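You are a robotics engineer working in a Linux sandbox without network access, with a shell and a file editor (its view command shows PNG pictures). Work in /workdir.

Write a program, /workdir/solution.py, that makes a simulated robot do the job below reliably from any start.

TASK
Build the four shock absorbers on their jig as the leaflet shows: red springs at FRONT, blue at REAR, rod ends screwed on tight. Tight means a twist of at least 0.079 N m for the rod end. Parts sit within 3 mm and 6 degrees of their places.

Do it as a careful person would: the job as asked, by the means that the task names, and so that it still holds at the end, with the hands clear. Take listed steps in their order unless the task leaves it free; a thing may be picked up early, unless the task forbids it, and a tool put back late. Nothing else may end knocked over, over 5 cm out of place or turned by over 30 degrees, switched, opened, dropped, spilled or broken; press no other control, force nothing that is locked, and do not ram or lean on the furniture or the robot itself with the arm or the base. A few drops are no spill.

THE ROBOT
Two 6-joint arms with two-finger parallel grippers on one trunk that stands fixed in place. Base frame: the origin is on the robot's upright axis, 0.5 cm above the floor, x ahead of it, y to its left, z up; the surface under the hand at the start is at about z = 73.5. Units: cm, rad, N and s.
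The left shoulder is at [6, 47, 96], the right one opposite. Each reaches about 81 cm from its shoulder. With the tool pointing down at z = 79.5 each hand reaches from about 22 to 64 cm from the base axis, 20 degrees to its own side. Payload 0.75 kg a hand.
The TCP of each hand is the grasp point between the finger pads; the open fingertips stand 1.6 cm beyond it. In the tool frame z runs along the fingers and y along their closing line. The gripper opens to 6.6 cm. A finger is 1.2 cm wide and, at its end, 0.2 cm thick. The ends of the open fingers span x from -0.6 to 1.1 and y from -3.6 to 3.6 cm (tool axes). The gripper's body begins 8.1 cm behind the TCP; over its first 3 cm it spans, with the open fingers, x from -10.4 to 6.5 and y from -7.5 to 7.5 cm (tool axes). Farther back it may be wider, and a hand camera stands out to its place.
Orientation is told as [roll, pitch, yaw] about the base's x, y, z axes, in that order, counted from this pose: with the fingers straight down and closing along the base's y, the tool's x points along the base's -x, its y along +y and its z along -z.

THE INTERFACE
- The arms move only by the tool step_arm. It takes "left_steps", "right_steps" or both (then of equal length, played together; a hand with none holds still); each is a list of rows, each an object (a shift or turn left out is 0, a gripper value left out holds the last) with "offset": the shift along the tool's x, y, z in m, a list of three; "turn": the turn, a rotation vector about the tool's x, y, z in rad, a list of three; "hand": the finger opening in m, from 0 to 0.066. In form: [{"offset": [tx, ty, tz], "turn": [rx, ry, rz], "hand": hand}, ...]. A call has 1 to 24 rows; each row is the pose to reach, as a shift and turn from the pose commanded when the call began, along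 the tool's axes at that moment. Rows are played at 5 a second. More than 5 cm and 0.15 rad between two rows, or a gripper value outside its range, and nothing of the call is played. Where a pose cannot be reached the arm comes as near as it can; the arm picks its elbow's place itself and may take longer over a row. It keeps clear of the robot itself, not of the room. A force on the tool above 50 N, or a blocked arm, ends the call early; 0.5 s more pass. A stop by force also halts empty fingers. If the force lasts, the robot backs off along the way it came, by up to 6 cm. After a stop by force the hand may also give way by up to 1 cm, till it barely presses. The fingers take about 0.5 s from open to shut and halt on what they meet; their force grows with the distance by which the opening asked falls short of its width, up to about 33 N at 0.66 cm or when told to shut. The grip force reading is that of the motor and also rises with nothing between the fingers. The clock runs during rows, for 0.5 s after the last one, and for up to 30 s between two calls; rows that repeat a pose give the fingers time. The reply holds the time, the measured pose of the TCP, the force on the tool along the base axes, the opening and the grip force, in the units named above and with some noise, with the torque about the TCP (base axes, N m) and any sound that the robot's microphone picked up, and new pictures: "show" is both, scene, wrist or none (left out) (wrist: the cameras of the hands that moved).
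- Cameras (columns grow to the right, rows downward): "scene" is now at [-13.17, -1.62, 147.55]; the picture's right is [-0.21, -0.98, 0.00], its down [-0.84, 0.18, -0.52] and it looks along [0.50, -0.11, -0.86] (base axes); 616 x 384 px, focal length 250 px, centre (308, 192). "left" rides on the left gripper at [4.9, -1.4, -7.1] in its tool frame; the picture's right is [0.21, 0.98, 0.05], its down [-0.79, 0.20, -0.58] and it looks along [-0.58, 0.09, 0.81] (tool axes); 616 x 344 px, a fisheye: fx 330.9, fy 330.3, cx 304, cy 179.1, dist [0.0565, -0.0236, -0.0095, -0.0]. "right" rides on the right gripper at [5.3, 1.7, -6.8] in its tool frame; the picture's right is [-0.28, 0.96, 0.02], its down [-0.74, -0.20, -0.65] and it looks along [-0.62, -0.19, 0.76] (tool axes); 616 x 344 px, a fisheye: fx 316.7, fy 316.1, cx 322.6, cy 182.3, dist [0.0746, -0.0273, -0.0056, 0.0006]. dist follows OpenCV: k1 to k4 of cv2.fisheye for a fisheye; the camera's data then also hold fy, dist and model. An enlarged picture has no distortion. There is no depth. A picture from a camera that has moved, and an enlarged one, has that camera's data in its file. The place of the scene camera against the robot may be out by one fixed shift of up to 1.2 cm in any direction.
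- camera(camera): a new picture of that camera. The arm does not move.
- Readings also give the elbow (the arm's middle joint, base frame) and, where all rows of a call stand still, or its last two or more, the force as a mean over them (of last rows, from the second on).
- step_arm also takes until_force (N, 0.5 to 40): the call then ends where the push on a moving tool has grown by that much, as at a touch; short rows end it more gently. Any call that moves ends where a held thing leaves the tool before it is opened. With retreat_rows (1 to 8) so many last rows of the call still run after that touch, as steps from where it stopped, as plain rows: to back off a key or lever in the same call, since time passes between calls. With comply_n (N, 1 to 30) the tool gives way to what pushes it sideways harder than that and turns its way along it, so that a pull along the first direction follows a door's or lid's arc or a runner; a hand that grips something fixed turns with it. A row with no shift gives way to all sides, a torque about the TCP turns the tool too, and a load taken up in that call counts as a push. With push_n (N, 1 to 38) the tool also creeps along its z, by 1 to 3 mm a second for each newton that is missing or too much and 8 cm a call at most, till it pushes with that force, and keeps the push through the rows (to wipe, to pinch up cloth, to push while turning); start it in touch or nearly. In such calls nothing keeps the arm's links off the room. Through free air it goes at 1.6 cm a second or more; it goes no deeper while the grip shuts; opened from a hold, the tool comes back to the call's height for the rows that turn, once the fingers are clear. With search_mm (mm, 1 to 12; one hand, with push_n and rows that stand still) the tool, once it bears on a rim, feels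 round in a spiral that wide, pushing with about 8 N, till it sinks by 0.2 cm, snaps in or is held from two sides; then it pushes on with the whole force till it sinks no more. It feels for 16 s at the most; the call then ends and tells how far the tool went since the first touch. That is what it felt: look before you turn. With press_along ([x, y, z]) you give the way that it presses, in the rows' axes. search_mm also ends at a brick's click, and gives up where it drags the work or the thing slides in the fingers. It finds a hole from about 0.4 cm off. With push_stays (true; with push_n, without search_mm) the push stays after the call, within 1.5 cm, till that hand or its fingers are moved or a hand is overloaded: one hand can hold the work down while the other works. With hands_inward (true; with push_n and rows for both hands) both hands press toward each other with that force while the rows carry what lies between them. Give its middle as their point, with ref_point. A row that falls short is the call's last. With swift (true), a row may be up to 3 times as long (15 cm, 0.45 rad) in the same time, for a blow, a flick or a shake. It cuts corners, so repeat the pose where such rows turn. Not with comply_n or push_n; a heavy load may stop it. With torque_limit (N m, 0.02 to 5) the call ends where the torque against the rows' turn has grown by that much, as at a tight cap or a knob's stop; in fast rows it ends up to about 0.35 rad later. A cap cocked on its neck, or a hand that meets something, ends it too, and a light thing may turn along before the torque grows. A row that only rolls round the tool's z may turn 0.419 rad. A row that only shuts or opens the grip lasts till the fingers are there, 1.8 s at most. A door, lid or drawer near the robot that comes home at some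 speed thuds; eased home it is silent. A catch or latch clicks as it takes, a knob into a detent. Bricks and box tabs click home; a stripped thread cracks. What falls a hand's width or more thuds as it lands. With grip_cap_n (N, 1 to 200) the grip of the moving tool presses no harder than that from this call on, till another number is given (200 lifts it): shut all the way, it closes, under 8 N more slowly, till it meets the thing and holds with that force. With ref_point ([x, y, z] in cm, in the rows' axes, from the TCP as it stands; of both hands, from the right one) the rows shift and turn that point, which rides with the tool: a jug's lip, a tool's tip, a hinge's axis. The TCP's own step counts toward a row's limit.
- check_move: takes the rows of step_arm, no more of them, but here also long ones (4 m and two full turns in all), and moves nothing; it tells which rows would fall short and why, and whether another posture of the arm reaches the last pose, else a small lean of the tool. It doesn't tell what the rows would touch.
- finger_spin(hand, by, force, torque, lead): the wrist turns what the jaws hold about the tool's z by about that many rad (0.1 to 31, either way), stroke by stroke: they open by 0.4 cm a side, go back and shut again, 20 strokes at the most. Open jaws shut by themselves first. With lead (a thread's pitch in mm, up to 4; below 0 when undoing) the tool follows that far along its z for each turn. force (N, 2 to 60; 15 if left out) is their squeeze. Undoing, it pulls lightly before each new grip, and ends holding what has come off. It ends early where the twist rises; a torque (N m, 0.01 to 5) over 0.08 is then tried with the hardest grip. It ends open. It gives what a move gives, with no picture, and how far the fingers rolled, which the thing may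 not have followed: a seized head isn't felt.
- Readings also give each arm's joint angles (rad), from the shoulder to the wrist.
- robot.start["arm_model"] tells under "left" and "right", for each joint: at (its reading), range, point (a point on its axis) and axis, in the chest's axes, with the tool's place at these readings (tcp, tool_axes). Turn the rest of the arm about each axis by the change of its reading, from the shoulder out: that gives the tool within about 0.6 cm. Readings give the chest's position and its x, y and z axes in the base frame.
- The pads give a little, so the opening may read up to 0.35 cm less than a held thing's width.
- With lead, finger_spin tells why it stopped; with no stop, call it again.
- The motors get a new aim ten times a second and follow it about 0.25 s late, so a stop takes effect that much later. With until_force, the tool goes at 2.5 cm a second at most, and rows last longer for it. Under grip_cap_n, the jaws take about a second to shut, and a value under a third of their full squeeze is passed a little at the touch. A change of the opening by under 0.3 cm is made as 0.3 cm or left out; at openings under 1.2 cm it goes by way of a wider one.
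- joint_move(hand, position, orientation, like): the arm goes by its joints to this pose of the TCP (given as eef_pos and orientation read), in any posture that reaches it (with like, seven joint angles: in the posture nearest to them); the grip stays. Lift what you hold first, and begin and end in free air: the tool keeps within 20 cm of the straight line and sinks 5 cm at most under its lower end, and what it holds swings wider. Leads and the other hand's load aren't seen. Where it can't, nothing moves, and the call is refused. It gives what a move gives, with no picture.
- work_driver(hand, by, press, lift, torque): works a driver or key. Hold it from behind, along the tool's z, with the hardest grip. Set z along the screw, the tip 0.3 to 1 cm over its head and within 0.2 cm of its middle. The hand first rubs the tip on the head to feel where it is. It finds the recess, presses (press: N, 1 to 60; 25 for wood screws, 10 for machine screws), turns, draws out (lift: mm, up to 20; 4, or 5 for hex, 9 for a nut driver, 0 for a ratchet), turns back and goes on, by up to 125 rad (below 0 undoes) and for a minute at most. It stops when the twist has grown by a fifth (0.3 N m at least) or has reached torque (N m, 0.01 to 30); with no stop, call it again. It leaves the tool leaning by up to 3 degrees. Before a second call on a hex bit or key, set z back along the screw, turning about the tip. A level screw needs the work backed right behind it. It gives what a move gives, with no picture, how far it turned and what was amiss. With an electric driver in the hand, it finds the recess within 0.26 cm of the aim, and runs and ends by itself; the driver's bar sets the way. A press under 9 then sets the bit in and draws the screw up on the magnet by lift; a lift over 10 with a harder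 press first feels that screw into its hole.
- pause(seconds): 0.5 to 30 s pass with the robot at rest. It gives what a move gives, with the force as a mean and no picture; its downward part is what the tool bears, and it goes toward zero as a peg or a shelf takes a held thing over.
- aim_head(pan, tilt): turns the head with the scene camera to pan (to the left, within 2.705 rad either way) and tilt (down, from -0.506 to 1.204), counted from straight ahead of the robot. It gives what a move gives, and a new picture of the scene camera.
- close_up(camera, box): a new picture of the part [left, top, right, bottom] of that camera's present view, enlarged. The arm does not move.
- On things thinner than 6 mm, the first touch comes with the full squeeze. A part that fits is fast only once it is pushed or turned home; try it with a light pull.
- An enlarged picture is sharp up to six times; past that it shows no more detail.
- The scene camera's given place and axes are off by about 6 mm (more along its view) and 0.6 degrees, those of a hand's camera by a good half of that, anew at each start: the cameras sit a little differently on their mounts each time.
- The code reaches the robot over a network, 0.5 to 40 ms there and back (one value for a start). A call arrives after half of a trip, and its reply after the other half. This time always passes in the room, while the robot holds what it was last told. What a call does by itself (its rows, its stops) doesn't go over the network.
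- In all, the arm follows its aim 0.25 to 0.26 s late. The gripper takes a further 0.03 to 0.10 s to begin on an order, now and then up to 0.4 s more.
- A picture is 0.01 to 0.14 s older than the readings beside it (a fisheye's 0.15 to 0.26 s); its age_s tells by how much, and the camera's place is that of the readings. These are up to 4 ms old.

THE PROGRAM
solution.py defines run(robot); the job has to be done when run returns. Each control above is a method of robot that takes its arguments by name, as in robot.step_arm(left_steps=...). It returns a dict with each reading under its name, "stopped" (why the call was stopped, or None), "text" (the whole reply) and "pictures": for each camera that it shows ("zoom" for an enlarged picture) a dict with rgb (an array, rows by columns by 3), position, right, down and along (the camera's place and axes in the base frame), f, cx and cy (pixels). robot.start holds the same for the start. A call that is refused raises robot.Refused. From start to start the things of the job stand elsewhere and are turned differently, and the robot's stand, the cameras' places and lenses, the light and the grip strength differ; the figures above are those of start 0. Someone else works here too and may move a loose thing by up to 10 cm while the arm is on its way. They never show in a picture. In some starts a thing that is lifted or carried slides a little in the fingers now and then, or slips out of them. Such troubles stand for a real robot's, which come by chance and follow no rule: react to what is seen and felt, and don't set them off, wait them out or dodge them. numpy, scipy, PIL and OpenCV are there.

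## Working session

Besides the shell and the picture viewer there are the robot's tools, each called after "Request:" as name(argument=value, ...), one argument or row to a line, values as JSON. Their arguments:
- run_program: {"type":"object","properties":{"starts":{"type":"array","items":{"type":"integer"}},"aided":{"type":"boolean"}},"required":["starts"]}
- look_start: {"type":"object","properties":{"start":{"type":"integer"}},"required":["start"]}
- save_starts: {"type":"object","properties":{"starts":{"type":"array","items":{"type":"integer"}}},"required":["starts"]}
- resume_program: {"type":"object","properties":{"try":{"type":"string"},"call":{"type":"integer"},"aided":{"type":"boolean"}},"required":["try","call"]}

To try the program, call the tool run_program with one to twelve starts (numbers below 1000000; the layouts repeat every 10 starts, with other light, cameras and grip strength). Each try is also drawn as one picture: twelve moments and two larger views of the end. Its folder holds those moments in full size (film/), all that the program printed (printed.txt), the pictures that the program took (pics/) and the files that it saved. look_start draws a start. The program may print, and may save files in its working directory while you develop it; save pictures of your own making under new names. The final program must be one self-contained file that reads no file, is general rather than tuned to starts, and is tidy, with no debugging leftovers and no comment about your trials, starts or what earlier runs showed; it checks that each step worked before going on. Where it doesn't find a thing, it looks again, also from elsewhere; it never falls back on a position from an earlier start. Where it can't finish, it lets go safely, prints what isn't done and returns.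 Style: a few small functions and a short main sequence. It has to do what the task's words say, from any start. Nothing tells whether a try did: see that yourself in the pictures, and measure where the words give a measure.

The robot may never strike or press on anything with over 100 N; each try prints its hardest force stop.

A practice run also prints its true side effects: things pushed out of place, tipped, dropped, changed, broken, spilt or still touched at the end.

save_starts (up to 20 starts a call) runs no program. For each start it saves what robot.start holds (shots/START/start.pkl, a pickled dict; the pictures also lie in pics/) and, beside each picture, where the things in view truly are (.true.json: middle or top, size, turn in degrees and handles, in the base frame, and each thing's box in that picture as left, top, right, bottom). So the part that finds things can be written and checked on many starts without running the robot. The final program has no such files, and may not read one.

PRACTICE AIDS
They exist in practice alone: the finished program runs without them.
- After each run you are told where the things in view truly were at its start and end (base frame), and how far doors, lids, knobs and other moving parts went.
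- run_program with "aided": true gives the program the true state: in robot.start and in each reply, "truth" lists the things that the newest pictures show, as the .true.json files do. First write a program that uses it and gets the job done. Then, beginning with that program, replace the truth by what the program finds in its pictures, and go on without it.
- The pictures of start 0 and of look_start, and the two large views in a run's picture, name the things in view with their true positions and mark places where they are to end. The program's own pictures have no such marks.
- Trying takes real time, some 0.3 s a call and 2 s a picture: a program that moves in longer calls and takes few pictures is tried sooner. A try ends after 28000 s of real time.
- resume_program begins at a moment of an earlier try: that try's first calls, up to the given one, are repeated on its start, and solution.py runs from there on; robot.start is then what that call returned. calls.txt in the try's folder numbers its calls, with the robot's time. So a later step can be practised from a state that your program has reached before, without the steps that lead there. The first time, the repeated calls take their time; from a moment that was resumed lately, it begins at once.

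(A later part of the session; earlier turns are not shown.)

```bash
cd /workdir; cat src/55* src/60* src/70*
```

```text
# ---------------------------------------------------------------- finding the parts

COUNTS = {DAMPER: 4, RED_SPRING: 2, BLUE_SPRING: 2, CUP: 4, COLLAR: 4, ROD_END: 4}
LEAST_SCORES = {DAMPER: 0.76, RED_SPRING: 0.72, BLUE_SPRING: 0.72, CUP: 0.98, COLLAR: 0.92, ROD_END: 0.82}
# The tilts and rolls at which the parts usually rest, and those at which they may after a fall.
UPRIGHT, LYING = (0, 0), (np.pi / 2, 0)
USUAL_RESTS = dict.fromkeys(COUNTS, [UPRIGHT]) | {CUP: [UPRIGHT, (np.pi, 0)], ROD_END: [UPRIGHT, (FLAT, 0), (1.5, 1.57)]}
FALLEN_RESTS = dict.fromkeys(COUNTS, [LYING]) | {DAMPER: [(1.63, 0)], ROD_END: [(1.2, 0), (2.2, 0), (1.6, 0.8), (1.6, -0.8)]}
LEANING_RESTS = grid([0.4, 0.8, 1.1, 1.4, 1.7, 2.0, 2.3, 2.7], np.arange(6) * np.pi / 6)
TABLE_MAP = np.arange(18, 90, 0.5), np.arange(-78, 58, 0.5)
BEHIND_DECK = 7  # the robot's own deck hides so much of the table's near side from the head


class Colours:
    """Masks, at half size, of where a picture has the colour of each kind of part, judged against the table."""

    def __init__(self, view):
        self.view, small, (red, green, blue) = view, cv2.pyrDown(view.rgb) + 2.0, tints(view)
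        self.yellowness = np.log(small[..., 0] / small[..., 2])
        yellow = closed((red - blue > 0.25) & (green - blue > 0.15), 7)
        dark = closed((green < -0.4) & (2 * red - blue < -0.8) & (blue - red < 1), 7)
        _, labels, stats, _ = cv2.connectedComponentsWithStats(dark)
        pixel = 2 * norm(view.on_level(view.size / 2, ROUGH_TABLE) - view.camera[:3, 3]) / view.focal
        self.masks = {DAMPER: yellow, CUP: yellow,
                      RED_SPRING: closed((red - green > 0.35) & (red + blue - 2 * green > 0.2), 15),
                      BLUE_SPRING: closed((blue - red > 0.75) & (blue > -0.3), 15),
                      COLLAR: closed((blue - red > 0.1) & (blue > -0.4), 17),
                      ROD_END: dark * (stats[labels, cv2.CC_STAT_AREA] * pixel ** 2 < 17)}
        steps = cv2.morphologyEx(np.dstack([red, green, blue]), cv2.MORPH_GRADIENT, np.ones((3, 3)))
        self.rough = closed(steps.max(2) > 0.2, 9)

    def sample(self, image, points):
        columns, rows = np.clip(self.view.project(points) // 2, 0, np.array(image.shape[::-1]) - 1).astype(int).T
        return image[rows, columns]

    def cover(self, things, margin=0):
        """The mask of what the things cover."""
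        mask = np.zeros_like(self.rough)
        for thing in things:
            hull = cv2.convexHull(np.round(self.view.project(self.view.outline(thing)[0]) / 2).astype(np.int32))
            cv2.polylines(cv2.fillConvexPoly(mask, hull, 1), [hull], True, 1, 2 * margin + 1)
        return mask

    def spots(self, shape, known):
        """Pixels all over the unexplained patches of the part's colour, from the likeliest on."""
        mask = cv2.pyrDown((self.masks[shape] > self.cover(known, 1)).astype(np.float32))
        response = (mask > 0.5) * (1 + cv2.GaussianBlur(mask, (0, 0), 2.5) - cv2.GaussianBlur(mask, (0, 0), 6))
        for _ in range(400):
            _, best, _, pixel = cv2.minMaxLoc(response)
            if best > 0:
                cv2.circle(response, pixel, int(4 + shape.height), 0, -1)
                yield 4 * np.array(pixel)

    def score(self, part, share):
        """The share of its outline that is seen, and half as much for a patch of its colour that has this outline."""
        mask, inside = self.masks[part.shape], self.cover([part])
        patch = mask & self.cover([part], 10)
        return share + 0.5 * cv2.countNonZero(patch & inside) / (cv2.countNonZero(patch | inside) + 1)


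def resting_pose(shape, angle, roll, turn):
    """The pose of the shape so tilted, rolled and turned, with its lowest point on the level 0."""
    axes = rot_z(turn) @ rot([angle, 0, 0]) @ rot_z(roll)
    across = np.sqrt(1.0001 - (shape.edges[:, 3:6] @ axes[2]) ** 2)
    lowest = np.min(shape.edges[:, :3] @ axes[2] - np.abs(shape.edges[:, 6]) * across)
    return pose((STAND_FLOOR * (shape is DAMPER and not angle) - lowest) * UP, axes)


def resting_poses(shape, rests):
    return [resting_pose(shape, angle, roll, turn) for angle, roll in rests
            for turn in AZIMUTHS[:24 if np.sin(angle) > 0.1 else 12 if shape is ROD_END else 1]]


def refine(colours, part, known):
    """The resting part fitted to the picture, and its score, which is lower if little of it is in view."""
    view, near = colours.view, [thing for thing in known if norm(thing.middle - part.middle) < 10]
    part, _ = view.best_shift(part, grid(span(0.5, 0.07), span(0.35, 0.07), [0]), 1, near)
    part, share = view.fit(part, near, 2, (0.3, 0.3, 0.01, 0.005, 0.005, 0.1), part.middle)
    shown, whole = (view.shows(view.project(view.outline(part, others)[0])) for others in (near, ()))
    return part, colours.score(part, share * min(1, 0.3 + shown.sum() / len(whole)))


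def guesses_at(bench, view, shape, pixel, frames):
    """The part near the pixel in each of the resting poses, with how well it meets the picture's edges."""
    floor, across = bench.floor(view.on_level(pixel, bench.table + 1.6)[0]), span(0.9 + 0.25 * shape.height, 0.13)
    shifts, guesses = grid(across, across, [0]), []
    for frame in frames:
        part = Thing(shape, pose(frame[:3, 3] * bench.scale + floor * UP, frame[:3, :3]), bench.scale)
        part = part.shifted(view.on_level(pixel, part.middle[2])[0] - part.middle)
        slack = max(2, int(0.13 * view.focal / norm(part.middle - view.camera[:3, 3])))
        guesses.append(view.best_shift(part, shifts, slack))
    return guesses


def distinct(found, known, least):
    """The finds with at least that score, the best first, that keep out of each other and of the known parts."""
    parts = []
    for part, score in best_first(found):
        if score > least and all(gap(part.balls, other.balls) > -0.7 for other in known + parts):
            parts.append(part)
    return parts


def search(bench, colours, shape, rests):
    """What may be missing parts of this shape in the picture, with scores. Failed picks lower a place's score."""
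    view, frames, known, found = colours.view, resting_poses(shape, rests), bench.parts(), []
    sockets = [Thing(SOCKET, bench.jig.pose @ pose(place * bench.scale), bench.scale) for place in SOCKET_PLACES]
    pixels = [pixel for pixel in colours.spots(shape, known + sockets)
              if any(map(bench.on_top, view.on_level(pixel, bench.table + 2) + [(0, 0, 0), (BEHIND_DECK, 0, 0)]))]
    for pixel in pixels[:25 + 100 // len(frames)]:
        fits = [refine(colours, part, known) for part, _ in best_first(guesses_at(bench, view, shape, pixel, frames))[:5]]
        found += [(part, score - 0.07 * bench.doubts(part)) for part, score in fits]
        if len(distinct(found, known, LEAST_SCORES[shape] + 0.12)) >= bench.missing(shape):
            break
    SCORES.extend((p, dict(found)[p]) for p in distinct(found, known, 0))  # dev
    return found


def adopt(bench, shape, found):
    bench.loose += distinct(found, bench.parts(), LEAST_SCORES[shape])[:bench.missing(shape)]


def find_strip(bench, view):
    places = np.array([place for place in grid(*TABLE_MAP, [bench.table]) if bench.on_top(place)])
    strips = [Thing(STRIP, pose(places.mean(0), rot_z(turn)), bench.scale) for turn in np.arange(0, np.pi, 0.07)]
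    guesses = [view.best_shift(strip, places - places.mean(0), 5, (), 40) for strip in strips]
    fits = [view.find(strip, 1, sigma=(1, 1, 1, 0.001, 0.001, 0.1)) for strip, _ in best_first(guesses)[:8]]
    strip, share = best_first(fits)[0]
    strip = strip.at(pose(view.on_level(view.project(strip.point(0)), bench.table)[0], strip.pose[:3, :3]))
    print("strip", strip.pose[:3, 3], np.array([f[1] for f in fits]))  # dev
    return [strip] if share > 0.45 else []


def table_top(bench, colours):
    """A map of the table as far as it shows: its wood is more yellow than the leaflets and the jig's plate."""
    yellowness = colours.sample(colours.yellowness, grid(*TABLE_MAP, [bench.table])).reshape(len(TABLE_MAP[0]), -1)
    plate = colours.sample(colours.yellowness, apply(bench.jig.pose, grid([2.8], span(12, 1), [0])))
    wood = yellowness > (np.median(plate) + np.median(yellowness[10:90, 60:200])) / 2
    outlines, _ = cv2.findContours(1 - closed(~wood, 3), cv2.RETR_EXTERNAL, cv2.CHAIN_APPROX_SIMPLE)
    top = cv2.fillPoly(np.zeros(wood.shape, np.uint8), [max(outlines, key=cv2.contourArea)], 1)
    return binary_fill_holes(closed(top, 11))


def leaflets(bench):
    """Balls along the boards that lean back from where the table's far side is hidden."""
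    ends = TABLE_MAP[0][len(bench.top) - 1 - bench.top[::-1].argmax(0)]
    inner = [i for i in range(3, len(ends) - 3) if 58 < ends[i] < 84 and np.ptp(ends[i - 3:i + 4]) < 3]
    return obstacle([(ends[i] + 2 + 0.5 * height, TABLE_MAP[1][i], bench.table + height, 1.8)
                     for i in inner if i % 4 == 0 or i - 1 not in inner or i + 1 not in inner
                     for height in range(1, 30, 3)])


def clutter(bench, colours):
    """Balls on all else that lies on the table."""
    rough = colours.rough > colours.cover([bench.jig, *bench.strips, *bench.parts()], 7)
    rough = cv2.dilate(1 - closed(~rough, 2), np.ones((9, 9)))
    points = grid(TABLE_MAP[0][::3], TABLE_MAP[1][::3], [bench.table + 0.9])
    found = (colours.sample(rough, points) > 0) & binary_erosion(bench.top, iterations=4)[::3, ::3].ravel()
    return obstacle([(*point, 1.1) for point in points[found]])


def survey(bench, view):
    """Looks for the loose parts in the overview. One that shows nowhere may be hidden where it was."""
    colours = Colours(view)
    if bench.top is None:
        bench.top = table_top(bench, colours)
        bench.fixtures.append(leaflets(bench))
    if not any(view.fit(strip, reach=2)[1] > 0.45 for strip in bench.strips):
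        bench.strips = find_strip(bench, view)
    bench.loose = [part for part in bench.loose if part not in bench.doubted]
    unseen = [part for part in bench.loose if refine(colours, part, bench.parts([part]))[1] < LEAST_SCORES[part.shape]]
    bench.loose = [part for part in bench.loose if part not in unseen]
    for shape, rests in (*USUAL_RESTS.items(), *FALLEN_RESTS.items()):
        if bench.missing(shape):
            hidden = [(part, LEAST_SCORES[shape] + 0.05) for part in unseen if part.shape is shape]
            adopt(bench, shape, search(bench, colours, shape, rests) + hidden)
    bench.clutter = clutter(bench, colours)


SCORES = []  # dev
# ---------------------------------------------------------------- the bench and free paths

ROBOT_DECK = obstacle([*row_of_balls((15, -70, 80.5, 3), (15, 70, 80.5, 3), 47),
                       *[(6, y, z, 8) for y in (47, -47) for z in (86, 95)]])


class Bench:
    """The robot and all that is known of the table before it."""

    def __init__(self, arms, head, jig):
        self.arms, self.head, self.jig, self.scale = arms, head, jig, jig.scale
        self.table, self.top, self.clutter = jig.point(-PLATE_THICKNESS)[2], None, obstacle([])
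        self.loose, self.examined, self.doubted, self.strips, self.fixtures = [], [], [], [], [ROBOT_DECK]
        self.stacks, self.tight, self.tried_grasps = [[] for _ in SOCKET_PLACES], [], []
        self.disturbed = set()

    def other(self, arm):
        return self.arms[arm is self.arms[0]]

    def parts(self, but=()):
        return [part for part in itertools.chain(self.loose, *self.stacks) if part not in but]

    def loose_parts(self, shape):
        return [part for part in self.loose if part.shape is shape]

    def things(self, but=()):
        things = self.jig, self.clutter, *self.strips, *self.fixtures, *self.parts()
        return [thing for thing in things if thing not in but]

    def missing(self, shape):
        return COUNTS[shape] - sum(part.shape is shape for part in self.parts() + [a.load for a in self.arms if a.load])

    def doubts(self, part):
        return sum(other.shape is part.shape and norm(other.middle - part.middle) < 1.5 for other in self.doubted)

    def on_top(self, point):
        row, column = (int(2 * (x - axis[0]) + 0.5) for x, axis in zip(point, TABLE_MAP))
        return 0 <= row < self.top.shape[0] and 0 <= column < self.top.shape[1] and self.top[row, column]

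    def floor(self, point):
        """The height of what a part rests on there."""
        for thing, height in (self.jig, PLATE_THICKNESS), *((strip, STRIP_HEIGHT) for strip in self.strips):
            if thing.contains(np.array([*point[:2], self.table + 0.3])):
                return self.table + height * self.scale
        return self.table

    def room(self, arm, width, things, load=None):
        """A function that tells how much of the wanted room the arm has in a posture. Fingertips need least."""
        obstacles, hand = np.vstack([thing.balls for thing in things]), fingers_shape(width).balls
        obstacles = obstacles[norm(obstacles[:, :3] - arm.shoulder, axis=1) < 88]
        if load is not None:
            hand = np.vstack([hand, load.balls])

        def clearance(q, extra=0.0):
            balls = arm.balls(q, hand)
            centres, radii = balls[:, :3], balls[:, 3]
            beside = (cdist(centres, obstacles[:, :3]) - obstacles[:, 3]).min(1)
            below = centres[:, 2] - self.table + 0.5 * (radii < 0.7)
            return np.min((np.minimum(beside, below) - radii) / (extra + 0.35 + 0.5 * np.minimum(radii, 2)))
        return clearance

    def room_now(self, arm):
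        other = self.other(arm)
        things = [*self.things(), other.body(other.posture, other.width), *([other.held] if other.load else [])]
        return self.room(arm, arm.width, things, arm.load)

    def travel(self, arm, goal):
        """Takes the arm to a posture, lifting it as far as the way needs."""
        room, ends = self.room_now(arm), np.array([arm.tool, arm.forward(goal)])[:, :3, 3]

        def lifted(q, angle):
            return arm.limited(q + angle * np.array([0, -1, 0, 0, np.cos(q[3]), 0]))

        def drawn_in(q, angle):
            return arm.limited(q + angle * np.array([0, -0.9, 1, 0, 0, 0]))

        def margin(route):
            postures = [q for a, b in zip(route, route[1:]) for q in np.linspace(a, b, int(20 * norm(b - a)) + 4)]
            distances = [norm(ends - arm.forward(q)[:3, 3], axis=1).min() for q in postures]
            return min(room(q, min(3.5, 0.2 * far)) for q, far in zip(postures[1:], distances[1:]))

        lifts = sorted(itertools.product((0, 0.12, 0.25, 0.45), repeat=2), key=sum)
        vias = [[lifted(q, angle) for q, angle in zip((arm.posture, goal), angles) if angle] for angles in lifts]
        vias += [[drawn_in(arm.posture, first), lifted(drawn_in(goal, second), 0.2)]
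                 for first, second in grid([0.3, 0.6, 1], [0, 0.5, 1])]
        vias += [[np.r_[parked(arm)[0] * share + q[0] * (1 - share), lifted(q, angle)[1:]] for q in (arm.posture, goal)]
                 for share, angle in grid([0.2, 0.5], [0.1, 0.3])]
        routes = []
        for via in vias:
            routes.append(([*via, goal], margin([arm.posture, *via, goal])))
            if routes[-1][1] >= min(1, room(goal)):
                break
        route, best = best_first(routes)[0]
        if best < 0.6: print("  narrow way", arm.side, round(best, 2), SPY.n)  # dev
        if best < min(room(arm.posture), 0):
            raise Setback(f"the {arm.side} arm finds no free way")
        for posture in route:
            arm.jump(posture)

    def park(self, arm):
        if norm(arm.posture - parked(arm)) > 0.1:
            self.travel(arm, parked(arm))

    def go(self, arm, tool):
        """Travels to a pose, sending the other arm away if it is idle and near."""
        goal, other = arm.inverse(tool), self.other(arm)
        if goal is None:
            raise Setback(f"the {arm.side} arm cannot reach that far")
        way = np.vstack([arm.body(q, arm.width).balls for q in np.linspace(arm.posture, goal, 6)[1:]])
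        if not other.squeezing and gap(way, other.body(other.posture, other.width).balls) < 7:
            self.park(other)
        self.travel(arm, goal)

    def watch(self, arm, point, wanted, postures):
        """Brings the hand camera as near as it can to a view (azimuth, elevation, distance) of the point,
        out of the way of the other arm in these postures."""
        other = self.other(arm)
        bodies = [other.body(q, other.width + 1.5) for q in postures]
        room = self.room(arm, OPEN_WIDE, self.things() + bodies)
        screens = np.vstack([thing.balls for thing in self.parts() + bodies[:1]])
        screens = screens[norm((screens[:, :3] - point)[:, :2], axis=1) > 3.5]
        changes = grid(span(3.1, 0.2), np.arange(0, 0.7, 0.15), np.arange(0, 41, 8))
        drawbacks = norm([np.tan(changes[:, 0]), 0.2 * changes[:, 0], 2 * changes[:, 1], 0.025 * changes[:, 2]], axis=0)
        for change in changes[np.argsort(drawbacks)]:
            tool = viewpoint(arm, point, *(change + wanted))
            posture, ray = arm.inverse(tool), row_of_balls((*point, 1.4), (*(tool @ arm.mount)[:3, 3], 0.5), 20)
            if posture is not None and posture[2] > 0.55 and gap(ray, screens) > 0 and room(posture, 3) > 1:
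                arm.open(OPEN_WIDE)
                self.travel(arm, posture)
                if np.min(drawbacks[np.all(changes == change, 1)]) > 1: print("  watch", change)  # dev
                return arm.rest()
        raise Setback(f"the {arm.side} camera gets no view")


# ---------------------------------------------------------------- choosing grasps
# A grasp pinches a part on its axis. It is an azimuth, a lean and a height in the part's frame.

LEANS = span(3.0, 0.15)
FINE_OFFSETS = grid([0, np.pi / 24], [0, 0.05, -0.05])
GRASP_AXES = np.stack([leaning(*angles) for angles in grid(AZIMUTHS, LEANS)], 1)
# For each kind of part: its width, how far the fingertips reach past the pinch, and the heights to pinch it at.
WIDTHS = {DAMPER: 2.0, ROD: 0.4, COLLAR: 2.86, RED_SPRING: 2.6, BLUE_SPRING: 2.6, CUP: 2.8, ROD_END: 1.35,
          LYING_ROD_END: 2.4}
BITES = {DAMPER: 0.5, ROD: 0.7, COLLAR: 0.3, RED_SPRING: 0.7, BLUE_SPRING: 0.7, CUP: 0.35, ROD_END: 0.35,
         LYING_ROD_END: 0.35}
PINCHES = {DAMPER: (5.6, 2.9), COLLAR: (0.45,), RED_SPRING: (3.4, 0.9, 5.3), BLUE_SPRING: (3.4, 0.9, 5.3),
           CUP: (0.55,), ROD_END: (1.85, 0.4), LYING_ROD_END: (0.45,)}
PINCH = (0.35, 0, 1.1)  # between the fingertips, in the tool frame
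WORST = 3.0


def opening(part):
    return WIDTHS[part.shape] * part.scale + (0.9 if part.shape in (ROD_END, LYING_ROD_END) else 1.3)


def backed(tool, distance):
    return tool @ pose(-distance * UP)


def spun(frame, angle):
    return frame @ pose(rotation=rot_z(angle))


def hand_at(part, azimuth, lean, height):
    """The tool pose of a grasp."""
    axes = part.pose[:3, :3] @ leaning(azimuth, lean)
    return pose(part.point(height) - axes @ (0.35 - 0.3 * axes[2, 0], 0, 1.6 - BITES[part.shape]), axes)


def carrying(arm, frame):
    """The tool pose that brings the held part to the pose."""
    return frame @ inv(arm.load.pose)


def least(options):
    """The option that begins with the least cost."""
    return min(options, key=lambda option: option[0])


def cheaper_than(limit, options):
    return sorted((option for option in options if option[0] < limit), key=lambda option: option[0])


def penalty(margin):
    return max(1 / margin - 1, 0.0) if margin > 0.1 else np.inf


def strain(arm, room, tools):
    """How hard a path is at its worst: 0 unless near a joint's limit, a straight joint or an obstacle."""
    q, worst = None, 0.0
    for tool in tools:
        before, q = q, arm.inverse(tool, q)
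        if q is None or worst == np.inf or before is not None and before[4] * q[4] < 0:
            return np.inf
        angles, whirl = q - arm.offsets, 0 if before is None else abs(q[3] - before[3])
        margins = (np.min(np.minimum(angles - arm.low, arm.high - angles) / LEEWAY) - 0.25,
                   min(abs(q[4]), abs(angles[4])) / 0.2 - 0.25, 2.4 - 2 * whirl, room(q))
        worst = max(worst, sum(map(penalty, margins)) + 1.5 * max(0.75 - q[2], 0))
    return worst


def approach(tool):
    return [backed(tool, 6), tool, backed(tool, 3), raised(tool, 3)]


def hand_costs(part):
    """The cost of each azimuth and lean: the fingers should close about level, and lean slightly."""
    up = np.einsum("i,ijk->jk", part.pose[2, :3], GRASP_AXES).reshape(len(AZIMUTHS), len(LEANS), 3)
    costs = 0.6 * np.abs(np.arctan2(-up[..., 0], -up[..., 2]) - 0.4) + 3 * np.abs(up[..., 1])
    return np.where((up[..., 2] < 0.2) & (np.abs(up[..., 1]) < 0.3), costs, np.inf)


def slant(shape, height):
    """The cost of each azimuth: a rod end is taken by its faces, by its narrow sides or by its two ends."""
    if shape is LYING_ROD_END:
        return np.tile([0, 1, *[np.inf] * 9, 1], 2)[:, None]
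    if shape is not ROD_END or height < 1:
        return 0.0
    return np.tile([0, 0.5, 2, np.inf, np.inf, np.inf, 1, np.inf, np.inf, np.inf, 2, 0.5], 2)[:, None]


def plan_pick(arm, room, part, height, wishes, limit, offsets=((0, 0),)):
    """The cost and the grasp for taking a part, if any is cheaper than the limit. Offsets refine the angles."""
    costs, best = hand_costs(part) + wishes + slant(part.shape, height), (np.inf, None)
    for i, j in zip(*np.unravel_index(np.argsort(costs, None), costs.shape)):
        if costs[i, j] + 0.05 > min(best[0], limit) or norm(part.middle - arm.shoulder) > sum(arm.links) + 1:
            break
        for turn, lean in offsets:
            grasp = AZIMUTHS[i] + turn, LEANS[j] + lean, height
            best = least([best, (costs[i, j] + strain(arm, room, approach(hand_at(part, *grasp))), grasp)])
    return best


def letdowns(bench, part):
    """The cost of each azimuth and lean for being like a grasp that has failed at this place."""
    failed = [(inv(part.pose) @ tool)[:3, :3] for tool in bench.tried_grasps if norm(tool[:3, 3] - part.middle) < 4]
    return sum(np.einsum("ijk,ik->j", GRASP_AXES, axes).reshape(len(AZIMUTHS), -1) > 2.85 for axes in failed)


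def plan_fetch(bench, parts, wishes, things=None):
    """The cost, the arm, the part and the grasp of the best pick. Wishes are costs by arm and height."""
    best = np.inf, None, None, None
    for ((arm, height), wish), part in itertools.product(wishes.items(), parts):
        room = bench.room(arm, opening(part), [thing for thing in things or bench.things() if thing is not part])
        awkward = norm(part.middle - arm.shoulder) > 70 or tilt(part.pose) > 0.5
        cost, grasp = plan_pick(arm, room, part, height, wish + letdowns(bench, part), best[0],
                                FINE_OFFSETS[:6 if awkward else 1])
        best = least([best, (cost, arm, part, grasp)])
    return best
```

```bash
cd /workdir; cat src/75*
```

```text
# ---------------------------------------------------------------- taking, leaving and passing parts

def look_at(arm, thing, radius):
    return arm.look(thing.middle, max(0.45 * thing.shape.height, 1.6) * thing.scale + radius + 0.4)


def expect(found, share):
    if share < FAIRLY:
        raise Setback(f"the {found.shape.name} is not where it was expected")
    return found


def drawn_toward(found, expected, camera, share):
    """The find, moved along the line of sight by a share of the way to the expected distance."""
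    ray = unit(found.middle - camera[:3, 3])
    return found.shifted(share * ray * (ray @ (expected.middle - found.middle)))


def sight(arm, thing, radius, others=()):
    """The thing where this hand camera sees it. The distance that the picture tells is trusted only in part."""
    lean = 0.05 if thing.shape is ROD else 0.002
    turn = 0.1 if thing.shape is ROD_END or np.sin(tilt(thing.pose)) > 0.5 else 0.0005
    found = expect(*look_at(arm, thing, radius).find(thing, radius, [arm.fingers, *others], 0.6 * radius,
                                                     sigma=(1, 1, 1, lean, lean, turn), centre=thing.middle))
    if thing.shape is ROD:
        found = thing.shifted(found.point(ROD.height) - thing.point(ROD.height))
    return drawn_toward(found, thing, arm.camera, 0.3)


def find_resting(bench, view, part, others):
    """The part as it rests or leans in a view from close by, and its score."""
    colours, fits = Colours(view), []

    def fitted(guess, play):
        guess, _ = view.find(guess, 0.3, others, 1, sigma=(0.5, 0.5, 0.5, play, play, 0.15), centre=guess.middle)
        guess, share = view.fit(guess, others, 8, (0.5, 0.5, 0.5, play, play, 0.15), guess.middle)
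        return guess, colours.score(guess, share)

    for rests, play in (USUAL_RESTS[part.shape], 0.03), (LEANING_RESTS, 0.15):
        guesses = guesses_at(bench, view, part.shape, view.project(part.middle), resting_poses(part.shape, rests))
        guesses = best_first((guess, colours.score(guess, share)) for guess, share in best_first(guesses)[:200])
        fits += [fitted(guess, play) for guess, _ in guesses[:15]]
        fits += [fitted(guess.at(moved(guess.pose, turn=turn, about=guess.middle)), play)
                 for guess, _ in best_first(fits)[:3] for turn in np.r_[np.eye(3), -np.eye(3)] * (play, play, 0.15)]
        if best_first(fits)[0][1] > LEAST_SCORES[part.shape] + 0.25:
            break
    return best_first(fits)[0]


def examine(bench, part):
    """Looks at a loose rod end from close by, as the overview is too coarse to tell how it lies."""
    arm = min(bench.arms, key=lambda arm: norm(arm.shoulder - part.middle))
    bench.watch(arm, part.middle, (heading(arm.shoulder - part.middle), 0.7, 18), [bench.other(arm).posture])
    view = look_at(arm, part, 2)
    found, score = find_resting(bench, view, part, [arm.fingers])
    rec("examine", view=pack(view), thing=pt(part), found=pt(found), share=score, cam=arm.side)  # dev
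    print("examine", part.middle, found.middle - part.middle, np.degrees([tilt(part.pose), tilt(found.pose), norm(rotvec(inv(part.pose) @ found.pose))]).round(), round(score, 2), SPY.n)  # dev
    bench.loose.remove(part)
    bench.loose += distinct([(found, score)], bench.parts(), LEAST_SCORES[ROD_END] - 0.1)
    bench.examined.append(found)
    return found


def find_held(view, part, radius, others, may_tilt=True):
    """The held part as the view shows it. It counts as tilted in the fingers only if that fits clearly better."""
    straight, share = view.find(part, radius, others, sigma=(0.2, 0.2, 0.2, 0.0005, 0.0005, 0.005), centre=part.middle)
    tilted, better = view.fit(straight, others, 16, (0.1, 0.1, 0.1, 0.1, 0.1, 0.05), straight.middle)
    return (tilted, better) if may_tilt and better > share + 0.12 / part.shape.height else (straight, share)


def check_grip(arm):
    if arm.width < SHUT:
        name, arm.load = arm.load.shape.name, None
        raise Setback(f"the {name} is not in the {arm.side} hand")


def find_between(view, part, fingers):
    """The held part wherever it has slid or swung to between the fingers, and how well it shows."""
    axes, pinch = fingers.pose[:3, :3], apply(fingers.pose, PINCH)
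    hinges = np.array([axes[:, 1], np.cross(axes[:, 1], part.pose[:3, 2])])
    part = part.shifted(axes[:, 1] * (axes[:, 1] @ part.pose[:3, :2] @ apply(inv(part.pose), pinch)[:2]))

    def fits(reach, swings, leans, play):
        shifts = grid(span(reach, 0.1), [0], span(reach, 0.1)) @ axes.T
        guesses = best_first(view.best_shift(part.at(moved(part.pose, turn=turn, about=pinch)), shifts, 4, [fingers])
                             for turn in grid(swings, leans) @ hinges)
        return [view.fit(guess, [fingers], 8, (0.2, 0.2, 0.2, play, play, 0.01), pinch) for guess, _ in guesses[:8]]

    def merit(fit):
        change = fit[0].pose @ inv(part.pose)
        return (fit[1] - 0.08 * norm(apply(change, pinch) - pinch)
                - min(4 * norm(rotvec(change)), 0.12) / part.shape.height - 0.1 * norm(rotvec(change)))

    far = 0.8 + 0.2 * part.shape.height
    return max(fits(0.3, [0], [0], 0.0005) + fits(far, [0], [0], 0.0005)
               + fits(0.4, span(0.2, 0.05), span(0.1, 0.05), 0.04) + fits(far, np.sinh(span(3, 0.25)) / 7, [0], 0.04), key=merit)


def inspect_load(arm):
    """Finds how the part sits in the fingers."""
    check_grip(arm)
    view = look_at(arm, arm.held, 0.8)
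    held, share = find_between(view, arm.held, arm.fingers)
    rec("load", view=pack(view), thing=pt(arm.held), found=pt(held), share=share, cam=arm.side, others=[pt(arm.fingers)])  # dev
    if norm(held.middle - arm.held.middle) > .2 or tilt(inv(held.pose) @ arm.held.pose) > .04 or share < .5: print("  load moved", held.middle - arm.held.middle, np.degrees(tilt(inv(held.pose) @ arm.held.pose)).round(), round(share, 2), SPY.n)  # dev
    if share > FAINTLY:
        arm.hold(held)


def within_reach(arm, tool):
    """The pose, swung about the fingertips as little as the arm needs to reach it."""
    for angles in sorted(grid(span(0.25, 0.05), span(0.15, 0.05)), key=norm):
        frame = moved(tool, turn=angles @ [tool[:3, 1], UP], about=apply(tool, PINCH))
        if all(arm.inverse(backed(frame, distance), arm.posture) is not None for distance in (2.5, 1, -0.1)):
            return frame
    return tool


def come_up(bench, arm, thing, tool, others=()):
    """Brings the hand to a pose by the thing, looking at the thing on the way. Returns the thing as it was seen."""
    hand = inv(thing.pose) @ tool
    bench.go(arm, backed(tool, 6))
    arm.rest()
    thing = sight(arm, thing, 1.6, others)
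    for distance in (2.5, 1.5, 1):
        arm.slide(backed(within_reach(arm, thing.pose @ hand), distance))
        before, thing = thing, sight(arm, thing, 0.8, others)
        if norm(thing.middle - before.middle) < 0.25:
            break
        print("  sight moved", thing.middle - before.middle, SPY.n)  # dev
    arm.settle(within_reach(arm, thing.pose @ hand))
    return thing


def take(bench, arm, part, grasp, others=()):
    arm.open(opening(part))
    first = part  # dev
    part = come_up(bench, arm, part, hand_at(part, *grasp), others)
    miss = (arm.tool - hand_at(part, *grasp))[:3, 3]  # dev
    arm.grip(0, grip_cap_n=200)
    print("take", arm.side, part.shape.name, np.degrees(grasp[:2]).round(), grasp[2], part.middle, "off", part.middle - first.middle, "miss", miss, arm.width, "q2 %.2f" % arm.posture[2], SPY.n)  # dev
    arm.hold(part)
    check_grip(arm)


def headroom(bench, part):
    """How far the part has to rise to be clear of the stack that it is on."""
    tips = [stack[0].point(ROD_TIP + 1.5) - part.point(0) for stack in bench.stacks if stack]
    return max((tip[2] for tip in tips if norm(tip[:2]) < 3), default=0)


def pick(bench, arm, part, grasp):
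    try:
        take(bench, arm, part, grasp)
        bench.loose = [other for other in bench.loose if other is not part]
        arm.slide(raised(arm.tool, max(headroom(bench, part), 3)))
        inspect_load(arm)
    except Setback:
        bench.tried_grasps.append(hand_at(part, *grasp))
        bench.doubted.append(part)
        raise


def leave(arm, part, distance=4):
    """Lets go of the part and backs away from it."""
    arm.load = None
    arm.grip(opening(part))
    arm.slide(backed(arm.tool, distance), 1.5)


def free_spots(bench, radius):
    """Places on the table with so much room round them, the handiest first."""
    obstacles = np.vstack([thing.balls for thing in bench.things()])
    places = sorted(grid(np.arange(26, 47, 4), span(24, 4), [bench.table]), key=lambda place: norm(place[:2] - (34, 0)))
    return [place for place in places
            if bench.on_top(place - (radius - 1.5, 0, 0)) and gap(np.array([[*place, radius]]), obstacles) > 0]


def placings(bench, arm, place, angle):
    """Costs and poses for putting the held part down at the place so tilted, with the fingers closing level."""
    part, room = arm.load, bench.room(arm, opening(arm.load), bench.things())
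    for flip, turn in grid([0, np.pi] if angle else [0], AZIMUTHS):
        frame = resting_pose(part.shape, angle, flip - heading(inv(part.pose)[:, 1]), turn)
        frame = pose(place + frame[:3, 3] * bench.scale - part.at(frame).middle * (1, 1, 0), frame[:3, :3])
        yield strain(arm, room, approach(carrying(arm, frame))), frame


def plan_station(bench, arm, wishes, angle=0):
    """The cost and the pose for putting the held part on a free spot so tilted, to be taken up again as wished."""
    spots, options = free_spots(bench, 3.5), [(np.inf, None)]
    for place in spots[:20:5] if angle else spots:
        choices = cheaper_than(least(options)[0], placings(bench, arm, place, angle))[:24 if angle else 1]
        if choices:
            parts = [arm.load.at(frame) for cost, frame in choices if cost < choices[0][0] + 0.3][::2]
            cost, _, part, _ = plan_fetch(bench, parts, wishes)
            options.append((choices[0][0] + cost, part and part.pose))
        if least(options)[0] < min(wish.min() for wish in wishes.values()) + 0.1 * len(options):
            break
    return least(options)


def put_down(bench, arm, frame):
    bench.go(arm, raised(carrying(arm, frame), 3))
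    arm.rest()
    inspect_load(arm)
    arm.settle(raised(carrying(arm, frame), 0.5))
    arm.slide(raised(carrying(arm, frame), -0.25), 0.25, free=False)
    print("put down", arm.side, frame[:3, 3], (arm.held.pose - frame)[:3, 3], SPY.n)  # dev
    part = arm.load.at(moved(frame, (arm.held.pose - frame)[:3, 3] * (1, 1, 0)))
    leave(arm, part)
    sight(arm, part, 0.8)
    bench.loose.append(part.seen_as(ROD_END, ON_ITS_FACE) if part.shape is LYING_ROD_END else part)


def set_aside(bench, arm):
    """Puts the held part on a free spot, as nearly in a way that it can rest as the grasp allows."""
    shape, options = arm.load.shape, [(np.inf, None)]
    tilts = [1.63] if shape is DAMPER else [0, FLAT, np.pi, 0.4, 2.7, 1.2, 2.2]
    for place, rank in itertools.product(free_spots(bench, 3 + 0.3 * shape.height)[:12:4], range(len(tilts))):
        options += [(cost + rank, frame) for cost, frame in placings(bench, arm, place, tilts[rank])]
    if least(options)[1] is None:
        raise Setback(f"there is no place for the {shape.name}")
    put_down(bench, arm, least(options)[1])


def meeting_place(bench):
    return np.array([34, -2, bench.table + 13])


def offers(bench, arm):
    """Costs and poses for holding out the part between the arms, best upright."""
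    room, place = bench.room(arm, opening(arm.load), bench.things(), arm.load), meeting_place(bench)
    tools = [carrying(arm, pose(place, rot_z(turn))) for turn in AZIMUTHS]
    tools += [spun(pose(place + 3 * UP, leaning(np.pi - turn * arm.outward, lean)), roll)
              for turn, lean, roll in grid([0.6, 1.2, 1.8], [0.5, 1, 1.5], span(1.6, 0.8))]
    costs = [(strain(arm, room, [tool, backed(tool, 7)]) + 0.3 * (1 + tool[1, 2] * arm.outward)
              + 0.5 * tilt(tool @ arm.load.pose), tool) for tool in tools if tool[1, 2] * arm.outward < 0]
    return cheaper_than(WORST, costs)


def watch_load(view, arm, shift, others=()):
    """The held part, how well it shows and the fingers, in a view of the other hand's camera."""
    shift = shift + view.offset([arm.held.shifted(shift), arm.fingers.shifted(shift)], 1.5, others)
    expected, fingers = arm.held.shifted(shift), arm.fingers.shifted(shift)
    held, share = find_held(view, expected, 0.4, [fingers, *others])
    if share < CLEARLY:
        slid, better = find_between(view, expected, fingers)
        held, share = (slid, better) if better > max(share + 0.1, CLEARLY) else (held, share)
    if share > CLEARLY:
        arm.hold(drawn_toward(held, expected, view.camera, 1).shifted(-shift))
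    return held, share, fingers


def find_eye(view, damper, others):
    """The damper's eye, whichever way it is turned, and how well it shows."""
    eye, sigma = Thing(EYE, damper.pose, damper.scale), (0.5, 0.5, 0.5, 0.02, 0.02, 0.15)
    eye, _ = best_first(view.find(eye.at(spun(eye.pose, turn)), 2, others, 0.6, sigma=sigma) for turn in AZIMUTHS[:12:4])[0]
    return best_first(view.fit(eye.at(spun(eye.pose, turn)), others, 5, sigma) for turn in AZIMUTHS[:12])[0]


def sight_eye(arm, camera):
    """Has the other hand's camera tell which way the eye of the held damper is turned."""
    view = camera.look(arm.held.point(1.5), 3.2)
    _, _, fingers = watch_load(view, arm, np.zeros(3))
    eye, share = find_eye(view, arm.held, [fingers])
    turn = wrap(heading((inv(arm.held.pose) @ eye.pose)[:, 0]), np.pi)
    rec("eye", view=pack(view), found=pt(eye), share=share, cam=camera.side)  # dev
    print("  eye", np.degrees(turn).round(), round(share, 2), SPY.n)  # dev
    if share > FAINTLY:
        arm.load = arm.load.at(spun(arm.load.pose, turn))


def read_eye(bench, arm):
    """Shows the held damper's eye to the other hand."""
    other, choices = bench.other(arm), offers(bench, arm)
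    if choices:
        bench.go(arm, choices[0][1])
    bench.watch(other, arm.held.point(1), (heading(other.shoulder - arm.held.middle), 0.0, 21), [arm.posture])
    inspect_load(arm)
    sight_eye(arm, other)


def plan_hand_over(bench, giver, wishes):
    """The cost, the giver's pose and the taker's grasp for passing the part through the air."""
    taker, best = bench.other(giver), (np.inf, None, None)
    for cost, tool in offers(bench, giver):
        part = giver.load.at(tool @ giver.load.pose)
        hands = [giver.body(giver.inverse(tool), width) for width in (giver.width, opening(part))]
        room = bench.room(taker, opening(part), bench.things() + hands)
        for height in PINCHES[part.shape]:
            more, grasp = plan_pick(taker, room, part, height, wishes[taker, height] + cost, best[0])
            best = least([best, (more, tool, grasp)])
    return best


def hand_over(bench, giver, tool, grasp):
    taker = bench.other(giver)
    bench.go(giver, tool)
    giver.rest()
    inspect_load(giver)
    take(bench, taker, giver.held, grasp, [giver.fingers])
    leave(giver, giver.load, 7)
    inspect_load(taker)
```

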